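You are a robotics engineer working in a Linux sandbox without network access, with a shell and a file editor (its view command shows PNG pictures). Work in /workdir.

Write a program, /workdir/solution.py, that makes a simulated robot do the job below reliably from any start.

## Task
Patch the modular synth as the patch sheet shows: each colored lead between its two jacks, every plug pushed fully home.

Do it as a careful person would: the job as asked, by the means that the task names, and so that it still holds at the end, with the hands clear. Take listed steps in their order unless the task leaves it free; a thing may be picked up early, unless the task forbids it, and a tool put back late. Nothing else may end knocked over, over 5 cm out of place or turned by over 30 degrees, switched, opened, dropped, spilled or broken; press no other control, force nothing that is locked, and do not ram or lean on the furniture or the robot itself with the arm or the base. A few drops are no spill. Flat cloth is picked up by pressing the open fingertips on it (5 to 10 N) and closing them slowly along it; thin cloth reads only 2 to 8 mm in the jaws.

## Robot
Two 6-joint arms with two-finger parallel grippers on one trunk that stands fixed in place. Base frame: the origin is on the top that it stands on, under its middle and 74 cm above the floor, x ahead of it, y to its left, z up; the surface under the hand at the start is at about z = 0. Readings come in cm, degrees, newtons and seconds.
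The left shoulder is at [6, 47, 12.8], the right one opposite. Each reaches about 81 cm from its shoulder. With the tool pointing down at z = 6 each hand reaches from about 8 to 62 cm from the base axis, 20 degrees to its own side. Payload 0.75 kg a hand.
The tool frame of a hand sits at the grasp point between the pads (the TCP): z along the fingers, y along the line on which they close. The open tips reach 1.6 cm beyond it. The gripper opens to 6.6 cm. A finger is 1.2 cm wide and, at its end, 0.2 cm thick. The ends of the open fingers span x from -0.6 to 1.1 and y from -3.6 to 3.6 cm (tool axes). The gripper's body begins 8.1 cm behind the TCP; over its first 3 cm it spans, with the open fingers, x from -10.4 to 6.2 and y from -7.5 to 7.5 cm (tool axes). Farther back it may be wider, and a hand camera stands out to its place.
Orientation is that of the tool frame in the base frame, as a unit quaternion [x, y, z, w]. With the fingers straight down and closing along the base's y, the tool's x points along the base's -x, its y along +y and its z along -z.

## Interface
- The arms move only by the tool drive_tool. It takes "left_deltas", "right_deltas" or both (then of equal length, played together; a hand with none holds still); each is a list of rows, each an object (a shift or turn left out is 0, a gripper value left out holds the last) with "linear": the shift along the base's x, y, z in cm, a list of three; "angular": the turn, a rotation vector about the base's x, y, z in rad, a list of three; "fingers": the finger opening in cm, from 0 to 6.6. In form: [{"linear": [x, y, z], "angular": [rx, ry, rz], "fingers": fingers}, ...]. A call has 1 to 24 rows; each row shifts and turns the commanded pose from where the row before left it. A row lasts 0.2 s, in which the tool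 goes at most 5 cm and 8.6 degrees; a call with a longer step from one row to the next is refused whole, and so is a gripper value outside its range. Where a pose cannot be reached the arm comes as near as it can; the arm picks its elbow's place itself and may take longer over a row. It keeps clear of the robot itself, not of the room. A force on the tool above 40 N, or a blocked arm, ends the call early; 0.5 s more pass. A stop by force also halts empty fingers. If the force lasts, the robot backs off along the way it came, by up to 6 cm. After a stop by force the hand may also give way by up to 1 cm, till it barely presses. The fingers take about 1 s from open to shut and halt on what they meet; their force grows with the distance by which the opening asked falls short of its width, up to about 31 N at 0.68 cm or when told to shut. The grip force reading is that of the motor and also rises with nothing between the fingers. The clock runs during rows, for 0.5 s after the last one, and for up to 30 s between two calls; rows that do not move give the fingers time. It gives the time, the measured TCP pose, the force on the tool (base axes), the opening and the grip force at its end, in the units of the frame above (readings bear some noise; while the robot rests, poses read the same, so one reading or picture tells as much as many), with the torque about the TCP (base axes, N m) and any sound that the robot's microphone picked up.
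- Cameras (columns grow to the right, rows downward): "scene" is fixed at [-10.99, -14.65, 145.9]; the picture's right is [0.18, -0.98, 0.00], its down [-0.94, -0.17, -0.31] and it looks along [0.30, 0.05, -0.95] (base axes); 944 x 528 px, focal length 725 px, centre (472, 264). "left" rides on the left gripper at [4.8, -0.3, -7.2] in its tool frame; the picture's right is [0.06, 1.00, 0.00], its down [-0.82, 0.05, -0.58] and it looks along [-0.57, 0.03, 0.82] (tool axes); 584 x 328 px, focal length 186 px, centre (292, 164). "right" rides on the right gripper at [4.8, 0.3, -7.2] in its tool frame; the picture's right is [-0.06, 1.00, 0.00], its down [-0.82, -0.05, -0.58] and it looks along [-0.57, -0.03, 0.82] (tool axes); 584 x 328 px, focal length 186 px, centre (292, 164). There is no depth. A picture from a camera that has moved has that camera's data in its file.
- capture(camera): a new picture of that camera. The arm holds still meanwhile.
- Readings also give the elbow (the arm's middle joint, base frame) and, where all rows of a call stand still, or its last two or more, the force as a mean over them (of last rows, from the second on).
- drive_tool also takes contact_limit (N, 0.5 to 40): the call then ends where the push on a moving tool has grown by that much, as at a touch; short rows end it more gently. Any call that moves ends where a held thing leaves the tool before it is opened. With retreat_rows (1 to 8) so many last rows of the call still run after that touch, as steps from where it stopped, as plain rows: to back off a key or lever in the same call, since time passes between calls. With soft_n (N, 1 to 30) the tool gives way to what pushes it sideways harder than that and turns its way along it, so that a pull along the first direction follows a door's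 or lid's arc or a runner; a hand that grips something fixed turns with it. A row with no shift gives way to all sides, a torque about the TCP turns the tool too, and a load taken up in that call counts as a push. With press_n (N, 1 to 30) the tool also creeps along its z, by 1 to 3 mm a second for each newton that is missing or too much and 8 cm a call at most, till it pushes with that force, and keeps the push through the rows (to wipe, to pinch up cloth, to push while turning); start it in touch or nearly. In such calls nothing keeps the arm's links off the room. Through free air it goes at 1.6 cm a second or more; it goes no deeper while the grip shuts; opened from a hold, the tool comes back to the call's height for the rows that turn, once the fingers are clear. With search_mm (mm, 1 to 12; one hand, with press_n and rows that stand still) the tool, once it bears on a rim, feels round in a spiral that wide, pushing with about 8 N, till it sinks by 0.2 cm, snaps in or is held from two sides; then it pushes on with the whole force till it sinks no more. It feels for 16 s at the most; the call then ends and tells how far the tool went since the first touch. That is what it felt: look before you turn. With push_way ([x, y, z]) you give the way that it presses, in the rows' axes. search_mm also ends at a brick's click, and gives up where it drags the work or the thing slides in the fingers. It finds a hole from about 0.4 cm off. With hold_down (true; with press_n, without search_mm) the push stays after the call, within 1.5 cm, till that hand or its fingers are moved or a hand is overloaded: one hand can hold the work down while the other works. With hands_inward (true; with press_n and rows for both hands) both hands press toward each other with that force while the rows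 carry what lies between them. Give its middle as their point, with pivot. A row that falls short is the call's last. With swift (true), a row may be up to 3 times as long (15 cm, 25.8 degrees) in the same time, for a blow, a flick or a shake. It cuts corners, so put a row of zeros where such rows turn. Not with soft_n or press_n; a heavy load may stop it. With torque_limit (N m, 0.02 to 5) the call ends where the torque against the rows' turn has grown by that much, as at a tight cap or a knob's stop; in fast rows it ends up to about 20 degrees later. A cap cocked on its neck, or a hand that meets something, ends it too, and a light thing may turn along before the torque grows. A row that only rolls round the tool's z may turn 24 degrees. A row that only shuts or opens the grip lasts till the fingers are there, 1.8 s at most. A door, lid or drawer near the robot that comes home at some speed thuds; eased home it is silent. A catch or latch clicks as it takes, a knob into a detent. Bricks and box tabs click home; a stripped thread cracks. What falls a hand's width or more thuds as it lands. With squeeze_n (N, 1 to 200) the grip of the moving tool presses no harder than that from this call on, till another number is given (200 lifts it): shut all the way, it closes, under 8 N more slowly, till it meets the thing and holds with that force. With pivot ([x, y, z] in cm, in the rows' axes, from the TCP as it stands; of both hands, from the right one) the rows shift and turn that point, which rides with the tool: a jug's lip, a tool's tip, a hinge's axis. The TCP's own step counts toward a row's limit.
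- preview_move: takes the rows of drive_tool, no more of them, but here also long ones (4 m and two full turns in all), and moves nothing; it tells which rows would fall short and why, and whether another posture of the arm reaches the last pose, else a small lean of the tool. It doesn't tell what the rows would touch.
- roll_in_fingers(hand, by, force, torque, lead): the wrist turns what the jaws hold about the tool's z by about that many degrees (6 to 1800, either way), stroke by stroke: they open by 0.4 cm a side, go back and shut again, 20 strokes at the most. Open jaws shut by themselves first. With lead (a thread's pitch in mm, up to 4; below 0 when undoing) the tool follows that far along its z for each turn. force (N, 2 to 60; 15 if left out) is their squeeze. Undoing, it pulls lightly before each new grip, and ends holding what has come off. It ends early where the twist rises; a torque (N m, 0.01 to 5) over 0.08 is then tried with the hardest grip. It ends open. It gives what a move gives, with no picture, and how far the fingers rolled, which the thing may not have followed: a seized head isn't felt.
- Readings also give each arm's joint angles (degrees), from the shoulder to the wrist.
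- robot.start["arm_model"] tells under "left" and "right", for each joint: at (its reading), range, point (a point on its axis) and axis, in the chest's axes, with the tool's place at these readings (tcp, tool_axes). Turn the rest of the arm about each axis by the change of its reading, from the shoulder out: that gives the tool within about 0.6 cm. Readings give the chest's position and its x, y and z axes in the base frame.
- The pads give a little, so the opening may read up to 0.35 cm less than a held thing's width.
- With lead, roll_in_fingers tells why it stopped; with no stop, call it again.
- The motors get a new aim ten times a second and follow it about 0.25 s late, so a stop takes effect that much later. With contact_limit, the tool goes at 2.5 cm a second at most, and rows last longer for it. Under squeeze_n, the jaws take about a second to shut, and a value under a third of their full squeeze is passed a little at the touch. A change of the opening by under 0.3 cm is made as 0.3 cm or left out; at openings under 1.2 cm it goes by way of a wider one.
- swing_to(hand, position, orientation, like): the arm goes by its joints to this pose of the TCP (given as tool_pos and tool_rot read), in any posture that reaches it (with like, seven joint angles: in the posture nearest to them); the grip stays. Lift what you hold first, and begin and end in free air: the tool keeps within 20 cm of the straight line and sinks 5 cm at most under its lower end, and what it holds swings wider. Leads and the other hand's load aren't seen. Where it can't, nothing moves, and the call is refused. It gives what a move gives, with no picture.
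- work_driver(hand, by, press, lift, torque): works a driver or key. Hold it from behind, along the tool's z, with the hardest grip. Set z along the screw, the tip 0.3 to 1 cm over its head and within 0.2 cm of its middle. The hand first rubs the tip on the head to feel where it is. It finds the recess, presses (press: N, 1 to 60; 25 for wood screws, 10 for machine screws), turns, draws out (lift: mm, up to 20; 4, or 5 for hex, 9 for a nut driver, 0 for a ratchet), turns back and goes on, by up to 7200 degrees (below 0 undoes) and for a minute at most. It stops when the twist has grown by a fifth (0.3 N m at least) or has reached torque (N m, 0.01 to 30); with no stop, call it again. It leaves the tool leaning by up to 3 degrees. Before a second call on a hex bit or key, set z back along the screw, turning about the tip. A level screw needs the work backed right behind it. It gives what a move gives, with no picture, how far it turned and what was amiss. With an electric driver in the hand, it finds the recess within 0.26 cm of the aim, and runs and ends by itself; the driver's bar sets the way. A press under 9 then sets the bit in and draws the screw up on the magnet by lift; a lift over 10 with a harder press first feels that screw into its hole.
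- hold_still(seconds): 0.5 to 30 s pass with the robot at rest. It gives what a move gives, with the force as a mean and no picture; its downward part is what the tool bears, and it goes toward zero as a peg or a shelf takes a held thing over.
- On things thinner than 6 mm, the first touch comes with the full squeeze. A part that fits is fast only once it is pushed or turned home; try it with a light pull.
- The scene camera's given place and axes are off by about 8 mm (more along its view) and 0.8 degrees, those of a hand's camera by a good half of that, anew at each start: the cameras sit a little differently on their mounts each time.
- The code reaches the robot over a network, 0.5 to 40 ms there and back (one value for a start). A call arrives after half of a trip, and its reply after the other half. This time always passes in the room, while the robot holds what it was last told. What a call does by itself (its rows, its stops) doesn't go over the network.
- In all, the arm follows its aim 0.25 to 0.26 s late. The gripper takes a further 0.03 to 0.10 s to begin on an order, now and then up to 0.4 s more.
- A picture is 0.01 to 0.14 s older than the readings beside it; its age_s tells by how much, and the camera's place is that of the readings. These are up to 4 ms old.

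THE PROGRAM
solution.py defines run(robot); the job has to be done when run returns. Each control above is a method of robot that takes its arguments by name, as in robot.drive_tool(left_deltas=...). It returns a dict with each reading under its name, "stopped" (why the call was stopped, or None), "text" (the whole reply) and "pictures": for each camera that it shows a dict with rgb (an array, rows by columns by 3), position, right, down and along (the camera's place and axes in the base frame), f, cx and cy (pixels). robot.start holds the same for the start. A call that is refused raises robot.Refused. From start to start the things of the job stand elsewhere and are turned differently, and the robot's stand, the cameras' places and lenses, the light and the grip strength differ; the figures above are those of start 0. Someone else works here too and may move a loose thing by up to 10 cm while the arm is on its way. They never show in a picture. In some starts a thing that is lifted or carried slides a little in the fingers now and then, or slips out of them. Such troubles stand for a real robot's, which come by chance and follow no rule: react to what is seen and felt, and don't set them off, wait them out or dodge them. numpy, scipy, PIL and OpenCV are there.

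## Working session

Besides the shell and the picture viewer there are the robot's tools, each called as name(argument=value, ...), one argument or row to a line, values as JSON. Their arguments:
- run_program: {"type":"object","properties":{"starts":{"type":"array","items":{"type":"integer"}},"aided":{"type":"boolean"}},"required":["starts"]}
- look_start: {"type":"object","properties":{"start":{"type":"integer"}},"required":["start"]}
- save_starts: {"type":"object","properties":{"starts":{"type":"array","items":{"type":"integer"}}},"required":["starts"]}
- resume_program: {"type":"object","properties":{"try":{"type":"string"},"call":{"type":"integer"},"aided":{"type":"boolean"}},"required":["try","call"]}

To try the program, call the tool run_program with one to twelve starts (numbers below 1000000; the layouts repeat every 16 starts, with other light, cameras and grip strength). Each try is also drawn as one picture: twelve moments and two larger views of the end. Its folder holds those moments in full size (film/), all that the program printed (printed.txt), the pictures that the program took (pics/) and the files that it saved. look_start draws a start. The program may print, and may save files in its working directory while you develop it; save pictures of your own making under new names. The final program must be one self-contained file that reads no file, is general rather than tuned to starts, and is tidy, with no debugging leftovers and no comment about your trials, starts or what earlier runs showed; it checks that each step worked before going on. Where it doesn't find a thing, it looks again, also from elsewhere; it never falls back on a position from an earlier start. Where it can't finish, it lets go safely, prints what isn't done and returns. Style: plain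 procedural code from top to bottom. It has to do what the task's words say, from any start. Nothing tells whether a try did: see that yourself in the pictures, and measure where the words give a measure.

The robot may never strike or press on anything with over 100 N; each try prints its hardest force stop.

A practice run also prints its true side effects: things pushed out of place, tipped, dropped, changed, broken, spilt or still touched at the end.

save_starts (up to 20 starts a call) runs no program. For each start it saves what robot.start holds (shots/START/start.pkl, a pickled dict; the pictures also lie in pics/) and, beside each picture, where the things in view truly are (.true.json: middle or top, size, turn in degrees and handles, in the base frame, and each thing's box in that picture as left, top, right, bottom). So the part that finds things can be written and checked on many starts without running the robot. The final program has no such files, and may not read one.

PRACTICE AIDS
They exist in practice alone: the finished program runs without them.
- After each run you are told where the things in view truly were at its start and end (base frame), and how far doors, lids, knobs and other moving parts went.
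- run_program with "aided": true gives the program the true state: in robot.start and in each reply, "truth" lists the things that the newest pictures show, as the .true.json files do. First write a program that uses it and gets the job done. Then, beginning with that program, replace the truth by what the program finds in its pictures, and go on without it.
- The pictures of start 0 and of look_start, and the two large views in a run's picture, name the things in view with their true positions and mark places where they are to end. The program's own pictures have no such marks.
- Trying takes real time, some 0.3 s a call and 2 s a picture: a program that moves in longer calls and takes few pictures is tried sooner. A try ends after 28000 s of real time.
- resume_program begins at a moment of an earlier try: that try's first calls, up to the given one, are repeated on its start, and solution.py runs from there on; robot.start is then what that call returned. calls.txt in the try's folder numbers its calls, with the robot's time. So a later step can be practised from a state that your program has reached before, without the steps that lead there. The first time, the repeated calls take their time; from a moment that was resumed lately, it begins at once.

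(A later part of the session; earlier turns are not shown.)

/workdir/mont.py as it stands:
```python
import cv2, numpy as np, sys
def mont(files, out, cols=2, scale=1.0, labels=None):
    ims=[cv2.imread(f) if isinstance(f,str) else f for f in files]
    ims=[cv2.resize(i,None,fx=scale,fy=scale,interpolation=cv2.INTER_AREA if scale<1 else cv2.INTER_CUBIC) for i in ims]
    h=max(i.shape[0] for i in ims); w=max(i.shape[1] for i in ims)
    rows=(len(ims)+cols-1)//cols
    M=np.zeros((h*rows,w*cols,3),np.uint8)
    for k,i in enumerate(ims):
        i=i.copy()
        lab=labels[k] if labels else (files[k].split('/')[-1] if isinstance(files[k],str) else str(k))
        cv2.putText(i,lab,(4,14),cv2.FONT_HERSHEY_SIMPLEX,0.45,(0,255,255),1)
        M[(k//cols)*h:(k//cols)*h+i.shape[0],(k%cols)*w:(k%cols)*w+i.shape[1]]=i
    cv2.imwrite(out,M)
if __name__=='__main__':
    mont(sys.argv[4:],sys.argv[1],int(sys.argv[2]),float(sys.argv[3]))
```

```bash
cd /workdir && ls -la . src dev && cat mk.sh && cat src/a_model.py
```

```text
.:
total 128
drwxr-xr-x  9 agent agent  4096 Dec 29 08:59 .
drwxr-xr-x 22 root  root   4096 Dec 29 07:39 ..
drwxr-xr-x  2 agent agent  4096 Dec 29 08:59 dev
-rw-r--r--  1 agent agent   220 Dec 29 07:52 last.sh
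-rw-r--r--  1 agent agent   148 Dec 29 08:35 mk.sh
-rw-r--r--  1 agent agent   845 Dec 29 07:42 mont.py
drwxr-xr-x  2 agent agent  4096 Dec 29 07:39 pics
drwxr-xr-x 24 agent agent  4096 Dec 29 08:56 runs
drwxr-xr-x 18 agent agent  4096 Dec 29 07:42 shots
-rw-r--r--  1 agent agent 37489 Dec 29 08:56 solution.py
drwxr-xr-x  2 agent agent  4096 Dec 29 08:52 src
drwxr-xr-x  3 agent agent  4096 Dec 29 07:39 start0
-rw-r--r--  1 agent agent  1204 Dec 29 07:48 t1.py
-rw-r--r--  1 agent agent  1120 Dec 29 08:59 t10.py
-rw-r--r--  1 agent agent  1623 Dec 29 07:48 t2.py
-rw-r--r--  1 agent agent   644 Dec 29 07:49 t3.py
-rw-r--r--  1 agent agent   839 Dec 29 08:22 t4.py
-rw-r--r--  1 agent agent  1445 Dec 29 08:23 t5.py
-rw-r--r--  1 agent agent  2024 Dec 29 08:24 t6.py
-rw-r--r--  1 agent agent   937 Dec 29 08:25 t7.py
-rw-r--r--  1 agent agent   514 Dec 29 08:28 t8.py
-rw-r--r--  1 agent agent  1004 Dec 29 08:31 t9.py
drwxr-xr-x  2 agent agent  4096 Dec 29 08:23 v

dev:
total 60
drwxr-xr-x 2 agent agent 4096 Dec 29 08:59 .
drwxr-xr-x 9 agent agent 4096 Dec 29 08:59 ..
-rw-r--r-- 1 agent agent 4674 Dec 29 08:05 base.py
-rw-r--r-- 1 agent agent 1027 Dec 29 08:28 data.py
-rw-r--r-- 1 agent agent  706 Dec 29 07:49 e2.py
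-rw-r--r-- 1 agent agent  971 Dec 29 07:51 e3.py
-rw-r--r-- 1 agent agent  633 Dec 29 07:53 e4.py
-rw-r--r-- 1 agent agent  590 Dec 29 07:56 e5.py
-rw-r--r-- 1 agent agent  981 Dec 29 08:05 e6.py
-rw-r--r-- 1 agent agent 1328 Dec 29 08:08 e7.py
-rw-r--r-- 1 agent agent  468 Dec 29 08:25 e8.py
-rw-r--r-- 1 agent agent 5924 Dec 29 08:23 panel.py
-rw-r--r-- 1 agent agent 1621 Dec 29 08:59 rp.py

src:
total 64
drwxr-xr-x 2 agent agent  4096 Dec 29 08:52 .
drwxr-xr-x 9 agent agent  4096 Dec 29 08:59 ..
-rw-r--r-- 1 agent agent  5008 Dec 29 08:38 a_model.py
-rw-r--r-- 1 agent agent  7989 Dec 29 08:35 b_motion.py
-rw-r--r-- 1 agent agent 13212 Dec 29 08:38 c_panel.py
-rw-r--r-- 1 agent agent  7426 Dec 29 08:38 f_task.py
-rw-r--r-- 1 agent agent   385 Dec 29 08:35 x1.py
-rw-r--r-- 1 agent agent  2501 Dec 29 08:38 x2.py
-rw-r--r-- 1 agent agent  1544 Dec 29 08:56 x3.py
-rw-r--r-- 1 agent agent  2310 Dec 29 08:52 z_dev.py
cd /workdir; cat $(for f in "$@"; do ls src/$f*.py; done) src/z_dev.py > solution.py; python3 -c "import ast;ast.parse(open('solution.py').read())"
"""Patches the modular synth as the patch sheet shows. Lengths are in cm, joint angles in degrees.

The hand cameras calibrate both arms on the synth's printed panel and read the sheet. Each plug is then
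picked up, stood in its jack, let go and pushed home on its shoulder.
"""
import cv2
import numpy as np
from scipy.spatial.transform import Rotation

HANDS = ('left', 'right')
SIDE = {'left': 1, 'right': -1}
UP = np.array([0., 0., 1.])

# Arm: joint ranges kept to, half the play that friction leaves, and the give of each joint (degrees per N m).
LOW = np.array([-150, -85, 16, -170, 10, -172])
HIGH = np.array([150, 68, 163, 170, 122, 172])
PLAY = np.array([.25, .48, .40, .12, .04, .08])
GIVE = np.array([.45, .27, .21, .95, .5, 1.1])
PAD = np.array([0, 0, 1.1])
TIP_CORNER = np.array([.78, 0, 1.6])

# Panel frame: origin in the middle of the panel's face, x toward the knobs, y to the left.
PANEL_Z = 6.2
UPPER, LOWER = -1.2, -5.8
JACKS = {'SEQ CLOCK': (UPPER, 15.75), 'SEQ PITCH': (UPPER, 12.25), 'SEQ GATE': (LOWER, 14),
         'OSC PITCH': (UPPER, 8.75), 'OSC RAMP': (UPPER, 5.25), 'OSC PULSE': (LOWER, 7),
         'FILTER IN': (UPPER, 1.75), 'FILTER OUT': (UPPER, -1.75), 'FILTER CUTOFF': (LOWER, 0),
         'ENV OUT': (UPPER, -7), 'ENV GATE': (LOWER, -7),
         'AMP IN': (UPPER, -12.25), 'AMP OUT': (UPPER, -15.75), 'AMP LEVEL': (LOWER, -14)}
KNOBS = np.array([(4., y) for y in np.arange(-15.75, 16, 3.5)])
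RING_RADIUS, KNOB_RADIUS = .85, .83

# A plug is a pair: the root of its pin and the way that the pin points.
PIN, BODY_END, GRIP_AT = 3., 3.2, 2.1

S = {}


def unit(v):
    return np.asarray(v, float) / (np.linalg.norm(v) + 1e-12)


def rz(degrees):
    c, s = np.cos(np.radians(degrees)), np.sin(np.radians(degrees))
    return np.array([[c, -s, 0], [s, c, 0], [0, 0, 1]])


def ry(degrees):
    c, s = np.cos(np.radians(degrees)), np.sin(np.radians(degrees))
    return np.array([[c, 0, s], [0, 1, 0], [-s, 0, c]])


def turn(vector):
    return cv2.Rodrigues(np.asarray(vector, float))[0]


def turn_of(matrix):
    return Rotation.from_matrix(matrix).as_rotvec()


def bearing(v):
    return np.degrees(np.arctan2(v[1], v[0]))


def wrap(degrees):
    return (degrees + 180) % 360 - 180


def frame(z, x):
    z = unit(z)
    x = unit(x - z * np.dot(x, z))
    return np.c_[x, np.cross(z, x), z]


def shoulder(hand):
    return np.array([6, 47 * SIDE[hand], 12.8])


def chain(hand, q):
    """The joints' points and axes, and the tool's pose."""
    s = -SIDE[hand]
    upper = rz(s * q[0]) @ ry(q[1])
    fore = upper @ ry(q[2])
    rolled = fore @ rz(s * q[3])
    axes = rolled @ ry(q[4]) @ rz(s * q[5])
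    base = shoulder(hand)
    elbow = base + upper @ [6, 0, 30]
    wrist = elbow + 30 * fore[:, 2]
    return ([base, base, elbow, wrist, wrist, wrist],
            [s * UP, upper[:, 1], upper[:, 1], s * fore[:, 2], rolled[:, 1], s * axes[:, 2]],
            (wrist + 19.97 * axes[:, 2], axes))


def forward(hand, q):
    return chain(hand, q)[2]


def inverse(hand, point, axes, slack=0.):
    """Joint angles for a pose of the tool, or None where it is out of range."""
    s = -SIDE[hand]
    w = point - 19.97 * axes[:, 2] - shoulder(hand)
    link, crank = np.hypot(6, 30), np.degrees(np.arctan2(6, 30))
    c = (w @ w - link ** 2 - 900) / (60 * link)
    if abs(c) > 1:
        return None
    bend = np.arccos(c)
    lift = np.degrees(np.arctan2(np.hypot(w[0], w[1]), w[2]) - np.arctan2(30 * np.sin(bend), link + 30 * c))
    bend = np.degrees(bend)
    m = (rz(bearing(w)) @ ry(lift + bend)).T @ axes
    q = np.array([s * bearing(w), lift - crank, bend + crank, s * bearing(m[:2, 2]),
                  np.degrees(np.arccos(np.clip(m[2, 2], -1, 1))), s * bearing([-m[2, 0], m[2, 1]])])
    return q if np.all(q > LOW - slack) and np.all(q < HIGH + slack) else None


def errors(hand, state=None):
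    """The arm's calibration: six joint offsets, the camera's shift and the camera's turn on its mount."""
    first = 3 + 12 * HANDS.index(hand)
    return (S['state'] if state is None else state)[first:first + 12]


def read_joints(hand):
    return np.delete(S['reading'][hand + '_joint angles'], 2)


def joints(hand):
    return read_joints(hand) + errors(hand)[:6]


def tool(hand):
    return forward(hand, joints(hand))


def opening(hand):
    return S['reading'][hand + '_width']


def mount(hand, state=None):
    """The camera's pose in the tool frame."""
    e = errors(hand, state)
    place, axes = S['mount'][hand]
    return place + e[6:9], turn(np.radians(e[9:])) @ axes


def camera(hand, read, state=None):
    point, axes = forward(hand, read + errors(hand, state)[:6])
    place, tilt = mount(hand, state)
    return point + axes @ place, axes @ tilt


def panel(state=None):
    x, y, yaw = (S['state'] if state is None else state)[:3]
    return np.array([x, y, PANEL_Z]), rz(yaw)


def on_panel(x, y, z=0.):
    origin, axes = panel()
    return origin + axes @ [x, y, z]


def jack_point(name):
    return on_panel(*JACKS[name])
```

```bash
cd /workdir && cat src/b_motion.py
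```

```text
def box_distance(points, low, high):
    d = np.maximum(np.subtract(low, points), points - high)
    return np.linalg.norm(np.maximum(d, 0), axis=-1) + np.minimum(d.max(-1), 0)


def rod_distance(points, a, b):
    way = np.subtract(b, a)
    t = np.clip((points - a) @ way / (way @ way), 0, 1)
    return np.linalg.norm(points - a - t[..., None] * way, axis=-1)


def room_distance(points, skip=None):
    """How far points are from the synth, the plugs in it, the sheet and the robot's own stand."""
    origin, axes = panel()
    local = (points - origin) @ axes
    d = [box_distance(local, [-9.2, -18.5, -20], [9.2, 18.5, .1]),
         box_distance(local, [3.1, -16.7, -1], [4.9, 16.7, 1.4]),
         rod_distance(points, [0, 0, 0], [0, 0, 3]) - 5.2, rod_distance(points, [0, 0, 0], [-4, 0, 80]) - 3.2]
    d += [rod_distance(points, shoulder(h) * [1, 1, 0] - 9 * UP, shoulder(h) - 10 * UP) - 11 for h in HANDS]
    d += [rod_distance(local, JACKS[j] + (0,), JACKS[j] + (3.4,)) - .7 for j in S['standing'] if j != skip]
    if S['sheet'] is not None:
        origin, axes, size = S['sheet']
        d.append(box_distance((points - origin) @ axes, [-size[0], -size[1], -15], [size[0], size[1], 0]))
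    return np.min(d, axis=0)


def hand_spheres(width):
    half = [(.1, width / 2 + .2, 1., .6), (.1, width / 2 + .7, -1.2, .9), (.1, width / 2 + 1.4, -3.6, 1.4),
            (.1, width / 2 + 2, -6.2, 1.9), (0, 5.6, -9.8, 2.2), (0, 2.4, -10, 2.6), (4.7, .6, -8.4, 1.5),
            (-9.5, 1.4, -10.3, .8), (-10.3, 1.4, -11.6, .8), (-7, .5, -12.4, 1.8), (0, 0, -14.5, 3.5), (0, 0, -20, 4)]
    return np.array(half + [(x, -y, z, r) for x, y, z, r in half[:-2]])


def clearance(hand, q, width, held=None, skip=None, low=False):
    """The least gap between the arm and the room. With low, the fingers may come down to the table."""
    points, _, (tcp, axes) = chain(hand, q)
    spheres = hand_spheres(width)
    if held is not None:
        spheres = np.vstack([spheres, np.r_[held[0] + (PIN - .3) * held[1], .3]])
    middle = np.vstack([tcp + spheres[:, :3] @ axes.T, np.linspace(points[3], points[2], 4)[1:]])
    radius = np.r_[spheres[:, 3], 3.5, 3.5, 4]
    height = middle[:, 2] + (np.r_[spheres[:, 2], -20, -20, -20] > -4) * 10 * low
    return (np.minimum(room_distance(middle, skip), height) - radius).min()


def drive(hand, aims, fingers=None, **options):
    """Sends the hand through poses given as the motors read them; tells why it stopped early, if it did."""
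    while aims:
        point, axes = S['aim'][hand]
        rows = []
        for p, r in aims[:24]:
            count = int(max(np.linalg.norm(p - point) / 4.8, np.linalg.norm(turn_of(r @ axes.T)) / .145)) + 1
            if rows and len(rows) + count > 24:
                break
            rows += [{'linear': list((p - point) / count), 'angular': list(turn_of(r @ axes.T) / count)}] * count
            point, axes = aims.pop(0)
        if fingers is not None:
            rows[0] = dict(rows[0], fingers=fingers)
        S['reading'] = S['robot'].drive_tool(**{hand + '_deltas': rows[:24]}, **options)
        S['aim'][hand] = point, axes
        if S['reading']['stopped']:
            anchor(hand)
            return S['reading']['stopped']
    return None


def anchor(hand):
    """Takes the place where the hand has come to rest as the start of its next move."""
    S['aim'][hand] = forward(hand, read_joints(hand) + S['slack'][hand])


def follow(hand, path, fingers=None, free=True, **options):
    """Moves through true joint angles, leading each joint by the play that its friction takes up."""
    last, slack, aims = joints(hand), S['slack'][hand], []
    for q in path:
        moving = np.abs(q - last) > .07
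        slack = np.where(moving, PLAY * np.sign(q - last), slack)
        last = np.where(moving, q, last)
        aims.append(forward(hand, last - errors(hand)[:6] + slack))
    S['slack'][hand] = slack
    stopped = drive(hand, aims, fingers, **options)
    if free:
        anchor(hand)
    return stopped


def grip(hand, width):
    return drive(hand, [S['aim'][hand]], width)


def spaced(hand, path, speed):
    """Samples a fine path into rows, at that many cm a second, starting and ending gently."""
    poses = [forward(hand, q) for q in path]
    steps = [max(np.linalg.norm(b[0] - a[0]) / (speed * .2), np.linalg.norm(turn_of(b[1] @ a[1].T)) / .13,
                 np.abs(qb - qa).max() / 10, 1e-6) for a, b, qa, qb in zip(poses, poses[1:], path, path[1:])]
    times = np.r_[0, np.cumsum(steps)]
    rates = np.r_[.5, np.ones(max(int(np.ceil(times[-1] - 1.2)), 0)), .5, .2]
    at = np.cumsum(rates) / rates.sum() * times[-1]
    return list(np.array([np.interp(at, times, column) for column in np.transpose(path)]).T)


def sweep(start, end):
    return list(np.linspace(start, end, int(np.abs(end - start).max() / 4) + 2))


def straight(hand, start, end):
    """Joint angles along a straight line between two poses, or None where a part of it is out of reach."""
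    twist = turn_of(end[1] @ start[1].T)
    count = int(max(np.linalg.norm(end[0] - start[0]) / 1.5, np.linalg.norm(twist) / .08)) + 2
    path = [inverse(hand, start[0] + t * (end[0] - start[0]), turn(t * twist) @ start[1], 2.5)
            for t in np.linspace(0, 1, count)]
    if any(q is None for q in path) or np.abs(np.diff(path, axis=0)).max() > 40:
        return None
    return path


def slide(hand, point, axes=None, speed=10, **options):
    """Moves the tool along a straight line; tells whether it got through."""
    now = tool(hand)
    path = straight(hand, now, (point, now[1] if axes is None else axes))
    return path is not None and not follow(hand, spaced(hand, path, speed), **options)


def settle(hand, point, axes, tolerance=.1, at=PAD):
    """Corrects the tool until its point `at` rests where that pose puts it."""
    q = inverse(hand, point, axes, 2.5)
    for attempt in range(5):
        p, r = tool(hand)
        miss = np.linalg.norm(p + r @ at - point - axes @ at)
        if miss < tolerance * (1 + attempt / 4) or q is None or follow(hand, [q]):
            break
    return miss


def raised(hand, q, height):
    """A way up from a posture to that height, drawing in toward the shoulder where the arm is too short."""
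    point, axes = forward(hand, q)
    if point[2] >= height:
        return [q]
    inward = unit((shoulder(hand) - point) * [1, 1, 0])
    for share in (0, .25, .5, 1):
        path = straight(hand, (point, axes), (point + (height - point[2]) * (UP + share * inward), axes))
        if path is not None:
            return path
    return [q]


def route(hand, start, goal, width, held=None, height=0):
    """A path between two postures that keeps off the room, over a higher way where the direct one does not."""
    best = None
    ends = min(clearance(hand, q, width, held) for q in (start, goal))
    for z in [height] + [z for z in (14, 19, 24, 30, 36) if z > height]:
        out, back = raised(hand, start, z), raised(hand, goal, z)
        path = out + sweep(out[-1], back[-1]) + back[::-1]
        gap = min(clearance(hand, q, width, held) for q in path)
        if best is None or gap > best[0] + .2:
            best = gap, path
        if gap > min(2.5, ends - .3):
            break
    return best[1] if best[0] > min(.8, ends - .3) else None


def travel(hand, goal, fingers=None, speed=20, held=None, height=0):
    """Moves to a posture by a clear route; tells whether it got there."""
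    if goal is None:
        return False
    path = route(hand, joints(hand), goal, max(opening(hand), fingers or 0), held, height)
    return path is not None and not follow(hand, spaced(hand, path, speed), fingers)


def park(hand):
    goal = inverse(hand, np.array([27, 48 * SIDE[hand], 27.]), frame([.25, 0, -1], [-1, 0, 0]))
    if np.abs(joints(hand) - goal).max() > 8:
        travel(hand, goal, height=22)


def use(hand):
    """Gets the other arm out of this one's way."""
    park(HANDS[1 - HANDS.index(hand)])
```

```bash
cd /workdir && cat src/c_panel.py
```

```text
def look(hand):
    """A picture from the hand, with the camera's calibrated pose in the base frame."""
    picture = S['robot'].capture(camera=hand)['pictures'][hand]
    view = {key: picture[key] for key in ('rgb', 'f', 'cx', 'cy')}
    view.update(hand=hand, read=read_joints(hand), width=opening(hand))
    view['pose'] = camera(hand, view['read'])
    return view


def project(view, points, pose=None):
    place, axes = pose or view['pose']
    local = (points - place) @ axes
    return local[..., :2] / np.maximum(local[..., 2:], 1e-3) * view['f'] + [view['cx'] - .5, view['cy'] - .5]


def ray(view, pixel):
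    return view['pose'][1] @ unit([pixel[0] + .5 - view['cx'], pixel[1] + .5 - view['cy'], view['f']])


def sample(image, pixels):
    """Values of an image between its pixels; NaN outside it."""
    where = np.clip(pixels, -10, 5000).astype('f4')
    values = cv2.remap(image, where if where.ndim == 3 else where.reshape(1, -1, 2), None, cv2.INTER_LINEAR,
                       borderValue=(np.nan,) * 4)
    return values.reshape(pixels.shape[:-1] + image.shape[2:])


def contrast(image, size):
    """The image's detail up to that size, with strong and weak contrast brought nearer to each other."""
    known = np.isfinite(image).astype('f4')
    fine, broad = [cv2.GaussianBlur(np.nan_to_num(image), (0, 0), s) / (cv2.GaussianBlur(known, (0, 0), s) + 1e-6)
                   for s in (size / 5, size)]
    return np.tanh((fine - broad) / .2) * known


def panel_drawing(eye, step, scale, yaw):
    """The panel from above as an eye at that place sees it, in logarithms of brightness."""
    rows, columns = 2 * int(12 / step), 2 * int(23 / step)
    image = np.full((2 * rows, 2 * columns), -.3, 'f4')
    size = 2 * scale / step

    def pixel(p):
        return np.round([columns - .5, rows - .5] - size * (np.array(p) @ rz(yaw)[:2, :2].T)[..., ::-1]).astype(int)

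    boxes = [(-9.1, 9.1, -18.5, 18.5, -1.2), (-8.3, 6.3, -17.5, 17.5, 0)]
    for x0, x1, y0, y1, value in boxes + [(-8.3, 6.3, y, y, -1.) for y in (-10.5, -3.5, 3.5, 10.5)]:
        cv2.fillConvexPoly(image, pixel([(x0, y0), (x0, y1), (x1, y1), (x1, y0)]), value)
    for jack in JACKS.values():
        cv2.circle(image, tuple(pixel(jack)), int(RING_RADIUS * size), -.8, -1)
    for knob in KNOBS:
        top = knob + (knob - eye[:2]) * 1.3 / max(eye[2] - 1.3, 1)
        cv2.line(image, tuple(pixel(knob)), tuple(pixel(top)), -1.2, int(2 * KNOB_RADIUS * size))
    return cv2.resize(image, (columns, rows), interpolation=cv2.INTER_AREA)


def match_panel(view, pose, reach, yaws, scales, step):
    """Camera poses in the panel frame under which the picture best matches the panel's drawing, best first."""
    place, axes = pose
    rows, columns = int((12 + reach) / step), int((23 + reach) / step)
    x, y = np.meshgrid((rows - .5 - np.arange(2 * rows)) * step, (columns - .5 - np.arange(2 * columns)) * step,
                       indexing='ij')
    ground = np.stack([x, y, 0 * x], -1)
    flat = sample(np.log(view['rgb'].astype('f4').mean(2) + 12), project(view, ground, pose))
    flat = contrast(flat, 1 / step) * np.clip(2.5 * place[2] / np.linalg.norm(ground - place, axis=2), 0, 1)
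    found = []
    for yaw in yaws:
        for scale in scales:
            drawing = contrast(panel_drawing(place, step, scale, yaw), 1 / step)
            score = cv2.matchTemplate(flat.astype('f4'), drawing, cv2.TM_CCORR) / scale
            at = np.unravel_index(score.argmax(), score.shape)
            shift = np.r_[((np.array(score.shape) - 1) / 2 - at) * step, 0]
            found.append((score[at], (rz(-yaw) @ (place - shift) / scale, rz(-yaw) @ axes)))
    return [pose for _, pose in sorted(found, key=lambda item: -item[0])]


def panel_marks(eye):
    """Points on the panel's edges and lines: place, way to the brighter side, and kind (a jack's number, or less)."""
    marks = []
    for number, jack in enumerate(JACKS.values()):
        marks += [(jack + RING_RADIUS * way, way, number) for way in (rz(a)[:2, 0] for a in np.arange(16) * 22.5)]
    for x in np.arange(-7.9, 6.1, .5):
        marks += [((x, y), (0, 1), -1) for y in (-10.5, -3.5, 3.5, 10.5)]
        marks += [((x, 17.46 * s), (0, -s), -2) for s in (-1, 1)]
    for y in np.arange(-17, 17.1, .5):
        marks.append(((-8.31, y), (1, 0), -2))
        sight = (6.3, y) + np.linspace(0, min(1, 1.5 / eye[2]), 8)[:, None, None] * (eye[:2] - (6.3, y))
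        if np.linalg.norm(sight - KNOBS, axis=2).min() > KNOB_RADIUS + .3:
            marks.append(((6.31, y), (-1, 0), -2))
    for knob in KNOBS[np.linalg.norm(eye[:2] - KNOBS, axis=1) > .5 * eye[2]]:
        ways = [rz(bearing(eye[:2] - knob) + a)[:2, 0] for a in (-56, -28, 0, 28, 56)]
        marks += [(knob + KNOB_RADIUS * way, way, -2) for way in ways]
    places, ways, kinds = zip(*marks)
    return np.c_[places, np.zeros(len(marks))], np.c_[ways, np.zeros(len(marks))], np.array(kinds)


def fit_marks(view, pose, marks, spread, spans):
    """Pulls a camera pose onto the edges seen near the marks.

    Gives the pose, its information matrix, the number of jacks that fit and the share of marks that fit.
    """
    grey = cv2.GaussianBlur(view['rgb'].astype('f4').mean(2), (0, 0), .6)
    places, ways, kinds = marks
    place, axes = pose
    prior = np.repeat([spread ** -2, (spread / 35) ** -2], 3)
    offsets = np.arange(-14, 14.1, .5)
    every = np.arange(len(places))
    for span in spans:
        pixels, along, across = [project(view, places + .01 * d, (place, axes))
                                 for d in (0, np.cross(UP, ways), ways)]
        normal = (along - pixels)[:, ::-1] * [1, -1]
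        normal /= np.linalg.norm(normal, axis=1)[:, None] + 1e-9
        gain = ((across - pixels) * normal).sum(1) / .01
        normal, gain = normal * np.sign(gain)[:, None], np.abs(gain)
        profile = sample(grey, pixels[:, None] + offsets[:, None] * normal[:, None])
        before, middle, after, at = profile[:, :-6], profile[:, 3:-3], profile[:, 6:], offsets[3:-3]
        level = np.fmax.reduce(profile[:, 18:-18], axis=1)[:, None] + 15
        strength = np.nan_to_num(np.where(kinds[:, None] == -1, 2 * (np.minimum(before, after) - middle),
                                          profile[:, 4:-2] - profile[:, 2:-4] + .3 * (after - before)) / level)
        peaks = (strength >= np.roll(strength, -1, 1)) & (strength > np.roll(strength, 1, 1))
        reach = np.clip(gain * span, 1.2, 11)[:, None]
        score = np.minimum(strength, .3) * peaks * (np.abs(at) <= reach) * np.exp(-.5 * (at / reach) ** 2)
        best = np.clip(score.argmax(1), 1, len(at) - 2)
        a, b, c = (strength[every, best + k] for k in (-1, 0, 1))
        seen = (np.isfinite(profile[:, 22:-22]).all(1) & (gain > 1.3) & (level[:, 0] > 50)
                & ((places - place) @ axes[:, 2] > 2))
        used = seen & (score[every, best] > .06)
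        edges = (pixels + (at[best] + .25 * (a - c) / np.minimum(a - 2 * b + c, -1e-6))[:, None] * normal)[used]
        noise = .35 + .03 * gain[used]
        for _ in range(4):
            misses = [((project(view, places[used], (place + d[:3], turn(d[3:]) @ axes)) - edges)
                       * normal[used]).sum(1) for d in np.vstack([np.zeros(6), np.eye(6) * 1e-4])]
            miss, slope = misses[0], (np.array(misses[1:]) - misses[0]) / 1e-4
            weight = .25 / (noise * (1 + (miss / (noise + .4 * gain[used] * (span - .2))) ** 2 / 2)) ** 2
            information = slope * weight @ slope.T
            gone = np.r_[place - pose[0], turn_of(axes @ pose[1].T)]
            step = np.linalg.solve(information + np.diag(prior), -slope @ (weight * miss) - prior * gone)
            place, axes = place + step[:3], turn(step[3:]) @ axes
    good = kinds[used][np.abs(miss) < 2 * noise]
    return (place, axes), information, np.sum(np.bincount(good[good >= 0]) >= 10), len(good) / max(seen.sum(), 1)


def learn(miss_of, noise):
    """Updates the estimate of the synth's place and the arms' errors by one measurement (a Kalman step)."""
    start, doubt = S['state'], S['doubt']
    state = start
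    for _ in range(3):
        miss = miss_of(state)
        slope = np.transpose([(miss_of(state + d) - miss) / 1e-3 for d in np.eye(len(state)) * 1e-3])
        gain = doubt @ slope.T @ np.linalg.inv(slope @ doubt @ slope.T + noise)
        state = start - gain @ (miss + slope @ (start - state))
    S['state'], S['doubt'] = state, doubt - gain @ slope @ doubt


def eye_over_panel(view, state=None):
    origin, axes = panel(state)
    place, tilt = camera(view['hand'], view['read'], state)
    return axes.T @ (place - origin), axes.T @ tilt


def track_panel(view, wide=False, note=True):
    """Finds the panel in a picture. Sets the picture's pose by it and, with note, learns from it."""
    expected = eye_over_panel(view)
    if expected[0][2] < 1.5:
        return False

    def guesses():
        if not wide:
            yield expected, .5, (.4, .3, .2, .2)
        search = (26, range(-40, 41, 4), (.94, 1.03), .3) if wide else (3, (-5, -2.5, 0, 2.5, 5), (.9, .95, 1, 1.05, 1.11), .2)
        for pose in match_panel(view, expected, *search)[:3]:
            yield pose, 2, (.9, .9, .7, .7, .5, .3, .2, .2)

    for guess, spread, spans in guesses():
        pose, information, jacks, share = fit_marks(view, guess, panel_marks(guess[0]), spread, spans)
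        if share > .62 and jacks >= (6 if wide else 2):
            break
    else:
        return False

    def miss_of(state):
        place, axes = eye_over_panel(view, state)
        return np.r_[place - pose[0], turn_of(axes @ pose[1].T)]

    if wide and np.abs(miss_of(S['state'])[:2]).max() > 1.5:
        S['doubt'][:3], S['doubt'][:, :3] = 0, 0
        S['doubt'][:3, :3] = np.diag([20., 20., 30.]) ** 2
    if note:
        learn(miss_of, np.linalg.inv(information + np.eye(6)) + np.diag(np.repeat([.12, .005], 3) ** 2))
    origin, axes = panel()
    view['pose'] = origin + axes @ pose[0], axes @ pose[1]
    return True


def learn_fingertips(hand, views):
    """Calibrates the camera's mount on the corners of the open fingers, which stay put from picture to picture."""
    grey = np.percentile([v['rgb'].mean(2) for v in views], 70, axis=0).astype('f4')
    view = views[0]
    for side in (-1, 1):
        corner = TIP_CORNER + [0, side * 3.38, 0]
        guess = project(view, corner, mount(hand))
        grid = guess + np.stack(np.meshgrid(*[np.arange(-32, 32, .25)] * 2), -1)
        patch = sample(grey, grid)
        dark = patch < (np.percentile(patch, 5) + np.percentile(patch, 70)) / 2
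        _, labels, stats, _ = cv2.connectedComponentsWithStats(dark.astype('u1'))
        if len(stats) < 2:
            continue
        finger = grid[labels == 1 + stats[1:, 4].argmax()]
        seen = finger[np.argmax(finger @ [-.62 * side, -.78])]
        if np.abs(seen - guess).max() < 30:
            learn(lambda state: project(view, corner, mount(hand, state)) - seen, np.eye(2) * .8 ** 2)
        dev('tip', hand, side, seen, guess)


def facing(heading, lean):
    """The tool's axes with the fingers dipping by `lean` below the level and the camera underneath."""
    return rz(heading) @ ry(lean) @ frame([1, 0, 0], [0, 0, -1])


def aimed(hand, target, distance, axes, tilt=14):
    """The posture with these axes from which the camera sees the target that many degrees above its middle."""
    place, eye = mount(hand)
    sight = axes @ eye @ [0, -np.sin(np.radians(tilt)), np.cos(np.radians(tilt))]
    return inverse(hand, target - distance * sight - axes @ place, axes)


def calibrate(hand):
    """Views the panel from several sides; tells whether it was found often enough."""
    side, views, found = SIDE[hand], [], 0
    for y, distance, heading, lean, roll in ((4, 27, 0, 96, 0), (6, 22, 45, 75, 0), (9, 20, 10, 105, 20), (4, 21, 80, 92, 0),
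                                             (7, 19, 15, 70, -22), (-3, 20, 30, 58, 15), (8, 17, 5, 55, 0),
                                             (2, 26, 50, 85, 0)):
        axes = facing(S['state'][2] - side * heading, lean) @ rz(side * roll)
        goal = aimed(hand, on_panel(-2, side * y), distance, axes)
        if goal is not None and clearance(hand, goal, 6.6) > 2.5 and travel(hand, goal, 6.6):
            views.append(look(hand))
            found += (found > 0 and track_panel(views[-1])) or track_panel(views[-1], wide=True)
    if len(views) > 2:
        learn_fingertips(hand, views)
    return found >= 3


def begin(robot):
    start = robot.start
    S.update(robot=robot, reading=start, standing={}, home=set(), sheet=None, mount={}, aim={},
             slack={hand: np.zeros(6) for hand in HANDS}, state=np.r_[31., np.zeros(26)],
             doubt=np.diag(np.r_[20, 20, 30, [.9, .9, .9, 1.8, 1.8, 2.5, .45, .45, .45, .45, .45, .45] * 2] ** 2))
    for hand in HANDS:
        picture = start['pictures'][hand]
        axes = Rotation.from_quat(start[hand + '_tool_rot']).as_matrix()
        eye = Rotation.from_matrix(np.c_[picture['right'], picture['down'], picture['along']]).as_matrix()
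        S['mount'][hand] = axes.T @ np.subtract(picture['position'], start[hand + '_tool_pos']), axes.T @ eye
        anchor(hand)
```

```bash
cd /workdir && cat src/f_task.py src/z_dev.py dev/rp.py; cat src/x3*.py
```

```text
def grip_pose(plug, lean, roll=0., twist=0.):
    """The tool's pose on a plug: its wrist leans over the cord's side, so the camera sees the pin."""
    root, way = plug
    above = turn(way * np.radians(roll)) @ unit(UP - way * way[2])
    s, c = np.sin(np.radians(lean)), np.cos(np.radians(lean))
    axes = rz(twist) @ frame(s * way - c * above, c * way + s * above)
    point = root - GRIP_AT * way - axes @ PAD
    lowest = min((point + axes @ [x, 0, 1.6])[2] for x in (-.6, .7))
    if lowest < .35:
        point = point - (lowest + .05) * UP
    return point, axes


def in_tool(pose, plug):
    return pose[1].T @ (plug[0] - pose[0]), pose[1].T @ plug[1]


def in_room(pose, held):
    return pose[0] + pose[1] @ held[0], pose[1] @ held[1]


def lean_of(held):
    return np.degrees(np.arcsin(held[1][2]))


def plan_grip(hand, plug):
    """The grip with the best lean that this arm can take without touching anything: cost, lean, roll, twist."""
    options = []
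    steep = plug[1][2] < -.7
    for lean in (35, 30, 25, 20, 12, 4, -8):
        for roll in range(-180, 180, 20) if steep else (0, -15, 15):
            for twist in (0,) if steep else (0, -9, 9):
                cost = (35 - lean) + 25 * (lean < 23) + (abs(roll) * .02 if steep else abs(roll) * .7) + abs(twist)
                options.append((cost, lean, roll, twist))
    for cost, lean, roll, twist in sorted(options):
        point, axes = grip_pose(plug, lean, roll, twist)
        postures = [inverse(hand, point + z * UP, axes) for z in (0, 6)]
        if all(q is not None for q in postures) and abs(postures[0][5] - postures[1][5]) < 60:
            if clearance(hand, postures[0], 3.2, low=True) > .8:
                return cost, lean, roll, twist
    return None


def upright_pose(held, root, heading):
    """The tool's pose that stands the held plug upright with its pin's root at that point."""
    axes = frame(-UP, rz(heading)[:, 0]) @ frame(held[1], UP).T
    return root - axes @ held[0], axes


def push_pose(jack, height, heading):
    """The tool's pose with the fingers' lowest corners on the jack's axis, that high over the panel."""
    axes = facing(heading, 35)
    return jack_point(jack) + height * UP + .12 * rz(heading)[:, 0] - axes @ TIP_CORNER, axes


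def plan_heading(hand, jack, held):
    """The best way for the tool to face at a jack, with its cost; None where this arm has no way."""
    best = None
    for angle in np.arange(-80, 81, 5):
        heading = S['state'][2] + angle
        poses = [upright_pose(held, jack_point(jack) + 1.4 * UP, heading), push_pose(jack, BODY_END, heading),
                 upright_pose(held, jack_point(jack) + 7 * UP - 5 * rz(heading)[:, 0], heading)]
        postures = [inverse(hand, *pose) for pose in poses]
        if any(q is None for q in postures):
            continue
        gap = min(clearance(hand, q, 2.6, skip=jack) for q in postures)
        cost = (abs(angle + 15 * SIDE[hand]) * .3 + 12 * max(1.6 - gap, 0)
                + max(28 - postures[0][4], 0) + max(60 - postures[0][2], 0) * .5)
        if gap > .3 and (best is None or cost < best[0]):
            best = cost, heading
    return best


def holding(hand):
    return .8 < opening(hand) < 1.7


def pick(hand, colour, plug):
    """Grips a plug; gives its pose in the tool frame, or None."""
    plan = plan_grip(hand, plug)
    dev('pick', hand, colour, plug, plan)
    point, axes = grip_pose(plug, *plan[1:])
    if not travel(hand, inverse(hand, point + 6 * UP, axes), 3.2, height=16):
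        return None
    look(hand)
    plug = true_plug(colour, plug[0])
    point, axes = grip_pose(plug, *plan[1:])
    slide(hand, point + 1.6 * UP, axes, 8)
    settle(hand, point + 1.6 * UP, axes, .15)
    look(hand)
    slide(hand, point, axes, 4)
    dev('down', tool(hand)[0] - point, S['reading'][hand + '_wrist_force'])
    grip(hand, 0)
    dev('gripped', opening(hand))
    if not holding(hand):
        grip(hand, 3.2)
        slide(hand, point + 6 * UP)
        return None
    slide(hand, tool(hand)[0] + 5 * UP, speed=8)
    look(hand)
    return in_tool(tool(hand), true_plug(colour, tool(hand)[0]))


def carry(hand, held, jack, heading, first):
    ahead = rz(heading)[:, 0]
    goal = inverse(hand, *upright_pose(held, jack_point(jack) + 7 * UP - 5 * ahead, heading))
    if first:
        point, axes = tool(hand)
        lane = on_panel(-17, JACKS[jack][1] + SIDE[hand] * 10)
        lane[2] = 26
        way = -unit((lane - shoulder(hand)) * [1, 1, 0])
        via = inverse(hand, lane, grip_pose((lane, way), 35)[1])
        dev('via', via)
        travel(hand, via, speed=14, held=held, height=26)
        snap()
    return travel(hand, goal, speed=12, held=held, height=14)


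def insert(hand, colour, held, jack, heading):
    view = look(hand)
    dev('track', track_panel(view))
    point, axes = upright_pose(held, jack_point(jack) + (PIN + .6) * UP, heading)
    slide(hand, point, axes, 6)
    for _ in range(2):
        view = look(hand)
        dev('track', track_panel(view))
        held = in_tool(tool(hand), true_plug(colour, tool(hand)[0]))
        point, axes = upright_pose(held, jack_point(jack) + (PIN + .6) * UP, heading)
        miss = settle(hand, point, axes, .08, held[0] + PIN * held[1])
        dev('over', miss, held, lean_of(held))
    slide(hand, point - 1.4 * UP, axes, 2)
    tip = lambda: in_room(tool(hand), held)[0] + PIN * in_room(tool(hand), held)[1] - jack_point(jack)
    dev('tip', tip(), S['reading'][hand + '_wrist_force'])
    look(hand)
    if tip()[2] > -.45:
        drive(hand, [S['aim'][hand]] * 3, press_n=9, push_way=[0, 0, -1], search_mm=5)
        anchor(hand)
        dev('searched', tip())
    else:
        slide(hand, tool(hand)[0] - (tip()[2] + 1.9) * UP, axes, 2)
    dev('tip', tip(), S['reading'][hand + '_wrist_force'])
    look(hand)
    dev('true', true_plug(colour, jack_point(jack))[0] - jack_point(jack))
    depth = -tip()[2]
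    grip(hand, 2.6)
    anchor(hand)
    return depth


def push_home(hand, colour, jack, heading, depth):
    top = PIN - min(depth, 1.8) + BODY_END
    point, axes = push_pose(jack, top + .5, heading)
    slide(hand, point, axes, 4)
    settle(hand, point, axes, .1, TIP_CORNER)
    look(hand)
    grip(hand, .5)
    look(hand)
    height = lambda: (tool(hand)[0] + tool(hand)[1] @ TIP_CORNER - jack_point(jack))
    dev('closed', opening(hand), height())
    snapped = False
    for force in (4, 10, 14, 18, 22, 26, 30, 34):
        point, axes = push_pose(jack, height()[2] - .5 - .4 * (force == 4), heading)
        q = inverse(hand, point, axes, 2.5)
        points, turns, _ = chain(hand, q)
        torque = np.array([np.cross(point + axes @ TIP_CORNER - p, -force * UP) @ a / 100 for p, a in zip(points, turns)])
        aim = forward(hand, q - errors(hand)[:6] + GIVE * torque + PLAY * np.sign(torque))
        drive(hand, [aim] * 2)
        dev('push', force, height(), S['reading'][hand + '_wrist_force'], opening(hand))
        snapped = snapped or 'snap' in S['reading']['text']
        if height()[2] < BODY_END + .35 and force > 4:
            break
    look(hand)
    dev('true', snapped, true_plug(colour, jack_point(jack))[0] - jack_point(jack))
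    point, axes = push_pose(jack, BODY_END + 1, heading)
    follow(hand, [inverse(hand, point, axes, 2.5)] * 2)
    grip(hand, 2.6)
    slide(hand, point - 6 * rz(heading)[:, 0] + 3 * UP)
    look(hand)
    return snapped


import pickle, glob, os, time
LOG=[]; CALLS=[0]
def fmt(a):
    if isinstance(a,np.ndarray): return np.array2string(a,precision=2,suppress_small=True,max_line_width=300)
    if isinstance(a,(float,np.floating)): return '%.2f'%a
    if isinstance(a,(tuple,list)): return '('+' '.join(fmt(b) for b in a)+')'
    return str(a)
def dev(*a):
    with open('dev.txt','a') as f: f.write('[%d %.0fs] '%(CALLS[0],S['reading']['time'])+' '.join(fmt(b) for b in a)+'\n')
class Spy:
    def __init__(s,r): s.r=r; s.start=r.start; s.Refused=r.Refused
    def __getattr__(s,n):
        def call(**k):
            r=getattr(s.r,n)(**k); CALLS[0]+=1
            if r.get('truth') is not None and n=='capture': S['truth']=r['truth']
            if n=='capture': LOG.append(dict(call=CALLS[0],cam=k['camera'],truth=r.get('truth'),state=S['state'].copy(),reading={a:b for a,b in S['reading'].items() if a not in('pictures','truth')},held=S.get('held'),standing=dict(S['standing']),mount=S['mount'],pic={a:b for a,b in r['pictures'][k['camera']].items() if a!='rgb'}))
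            else:
                extra=[l for l in r['text'].split('\n') if l.strip() and not l.startswith(('left','right','chest','time','truth','stops so far'))]
                if extra: dev('   >>',str(extra)[:400])
            return r
        return call
def checkpoint(tag):
    dev('== checkpoint',tag)
    os.makedirs('ck',exist_ok=True)
    pickle.dump({k:v for k,v in S.items() if k!='robot' and k!='reading'}|{'key':key_of(S['reading']),'calls':CALLS[0]},open('ck/%04d.pkl'%CALLS[0],'wb'))
    pickle.dump(LOG,open('log.pkl','wb'))
def key_of(r): return np.r_[r['left_tool_pos'],r['right_tool_pos'],r['time']/20]
_begin=begin
def begin(robot):
    robot=Spy(robot)
    if robot.start.get('time',1)==0: return _begin(robot)
    now=robot.start if 'left_tool_pos' in robot.start else robot.r.hold_still(seconds=0.5)
    cks=[pickle.load(open(f,'rb')) for f in sorted(glob.glob('/workdir/runs/*/ck/*.pkl'))[-600:]]
    ck=min(cks[::-1],key=lambda c:np.abs(c['key']-key_of(now)).max())
    S.update(ck); S.update(robot=robot,reading=now,resumed=True); CALLS[0]=ck['calls']+(now is not robot.start)
    dev('resumed',np.abs(ck['key']-key_of(now)).max())
_run=run
def run(robot):
    try: _run(robot)
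    finally: pickle.dump(LOG,open('log.pkl','wb'))
import sys, glob, pickle, os
sys.path.insert(0,'/workdir')
from mont import mont
def load(parts='abcde'):
    g={'dev':lambda *a:None,'checkpoint':lambda *a:None}
    for p in parts:
        for f in glob.glob(f'/workdir/src/{p}_*.py'): exec(compile(open(f).read(),f,'exec'),g)
    return g
globals().update(load('abcdef'))
np.set_printoptions(suppress=True,precision=2,linewidth=220)
def views(run,final=False):
    d=glob.glob(f'/workdir/runs/{run}*')[0]
    L=pickle.load(open(d+'/log.pkl','rb'))
    files=[f for f in sorted(glob.glob(d+'/pics/*.png'),key=lambda f:int(os.path.basename(f).split('_')[0])) if '/000_' not in f][-len(L):]
    cks=sorted(glob.glob(d+'/ck/*.pkl'))
    if cks: S.update(pickle.load(open(cks[-1],'rb')))
    for e,f in zip(L,files):
        assert e['cam'] in os.path.basename(f),(e['cam'],f)
        if e['cam']=='scene': continue
        S.update(state=L[-1]['state'] if final else e['state'],mount=e['mount'],reading=e['reading'],standing=e['standing'])
        h=e['cam']; v={k:e['pic'][k] for k in ('f','cx','cy')}
        v.update(rgb=cv2.imread(f)[...,::-1].copy(),hand=h,read=read_joints(h),width=opening(h),truth=e['truth'],call=e['call'],file=f,log=e); v['pose']=camera(h,v['read'])
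        yield v
def truths(v,sy=None):
    T=v['truth'] or []
    for t in T:
        if t['name']=='modular synth': S['tsy']=t
    sy=S['tsy']; out=[]
    for t in T:
        if t['name'].endswith(' plug'):
            c=np.array(t['centre'])+[S['state'][0]-sy['centre'][0],S['state'][1]-sy['centre'][1],0]
            out.append((t['name'][:-5],c,rz(t['yaw']-90)[:,0],t['tilt']))
    return out

def snap():
    S['robot'].capture(camera='scene')
def true_plugs(colour):
    out=[]
    sy=S['tsy']; A=rz(S['state'][2]-sy['yaw']-90)
    for t in S['truth']:
        if t['name']==colour+' plug':
            way=rz(t['yaw']-90)[:,0]
            out.append((A@(np.array(t['centre'])-[*sy['centre'][:2],0])+[*S['state'][:2],0],A@way,t['tilt']))
    return out
def true_plug(colour,near):
    p=min(true_plugs(colour),key=lambda p:np.linalg.norm(p[0]-near)); return p[:2]
def run(robot):
    begin(robot)
    S['tsy']=S.get('tsy') or [t for t in robot.start['truth'] if t['name']=='modular synth'][0]
    S['sheet']=(np.array([52.5,-6,13]),frame([-.94,0,.34],[0,-1,0]),(25,14))
    snap(); colour='blue'; hand,other='left','right'; s=SIDE[hand]
    plug=min(true_plugs(colour),key=lambda p:p[0][0]+abs(p[0][1]))[:2]
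    held=pick(hand,colour,plug)
    path=raised(hand,joints(hand),26); follow(hand,spaced(hand,path,12))
    spot=on_panel(-16,s*22); spot[2]=40
    axes=facing(S['state'][2]-s*85,65)
    follow(hand,spaced(hand,sweep(joints(hand),inverse(hand,spot,axes)),12))
    for k in range(8):
        snap(); dev('hang',tool(hand)[0],true_plugs(colour)); S['reading']=S['robot'].hold_still(seconds=0.5)
    b=min(true_plugs(colour),key=lambda p:p[0][2])[0]
    travel(other,inverse(other,b*[1,1,0]+[0,0,14]-12*rz(s*70)[:,0],facing(s*70,50)),3.2,height=20)
    look(other)
    for dz in (-2,-2,-2,-2,-2,-2):
        slide(hand,tool(hand)[0]+dz*UP,speed=5); look(other); snap(); dev('low',tool(hand)[0],true_plugs(colour))
    look(hand)
```

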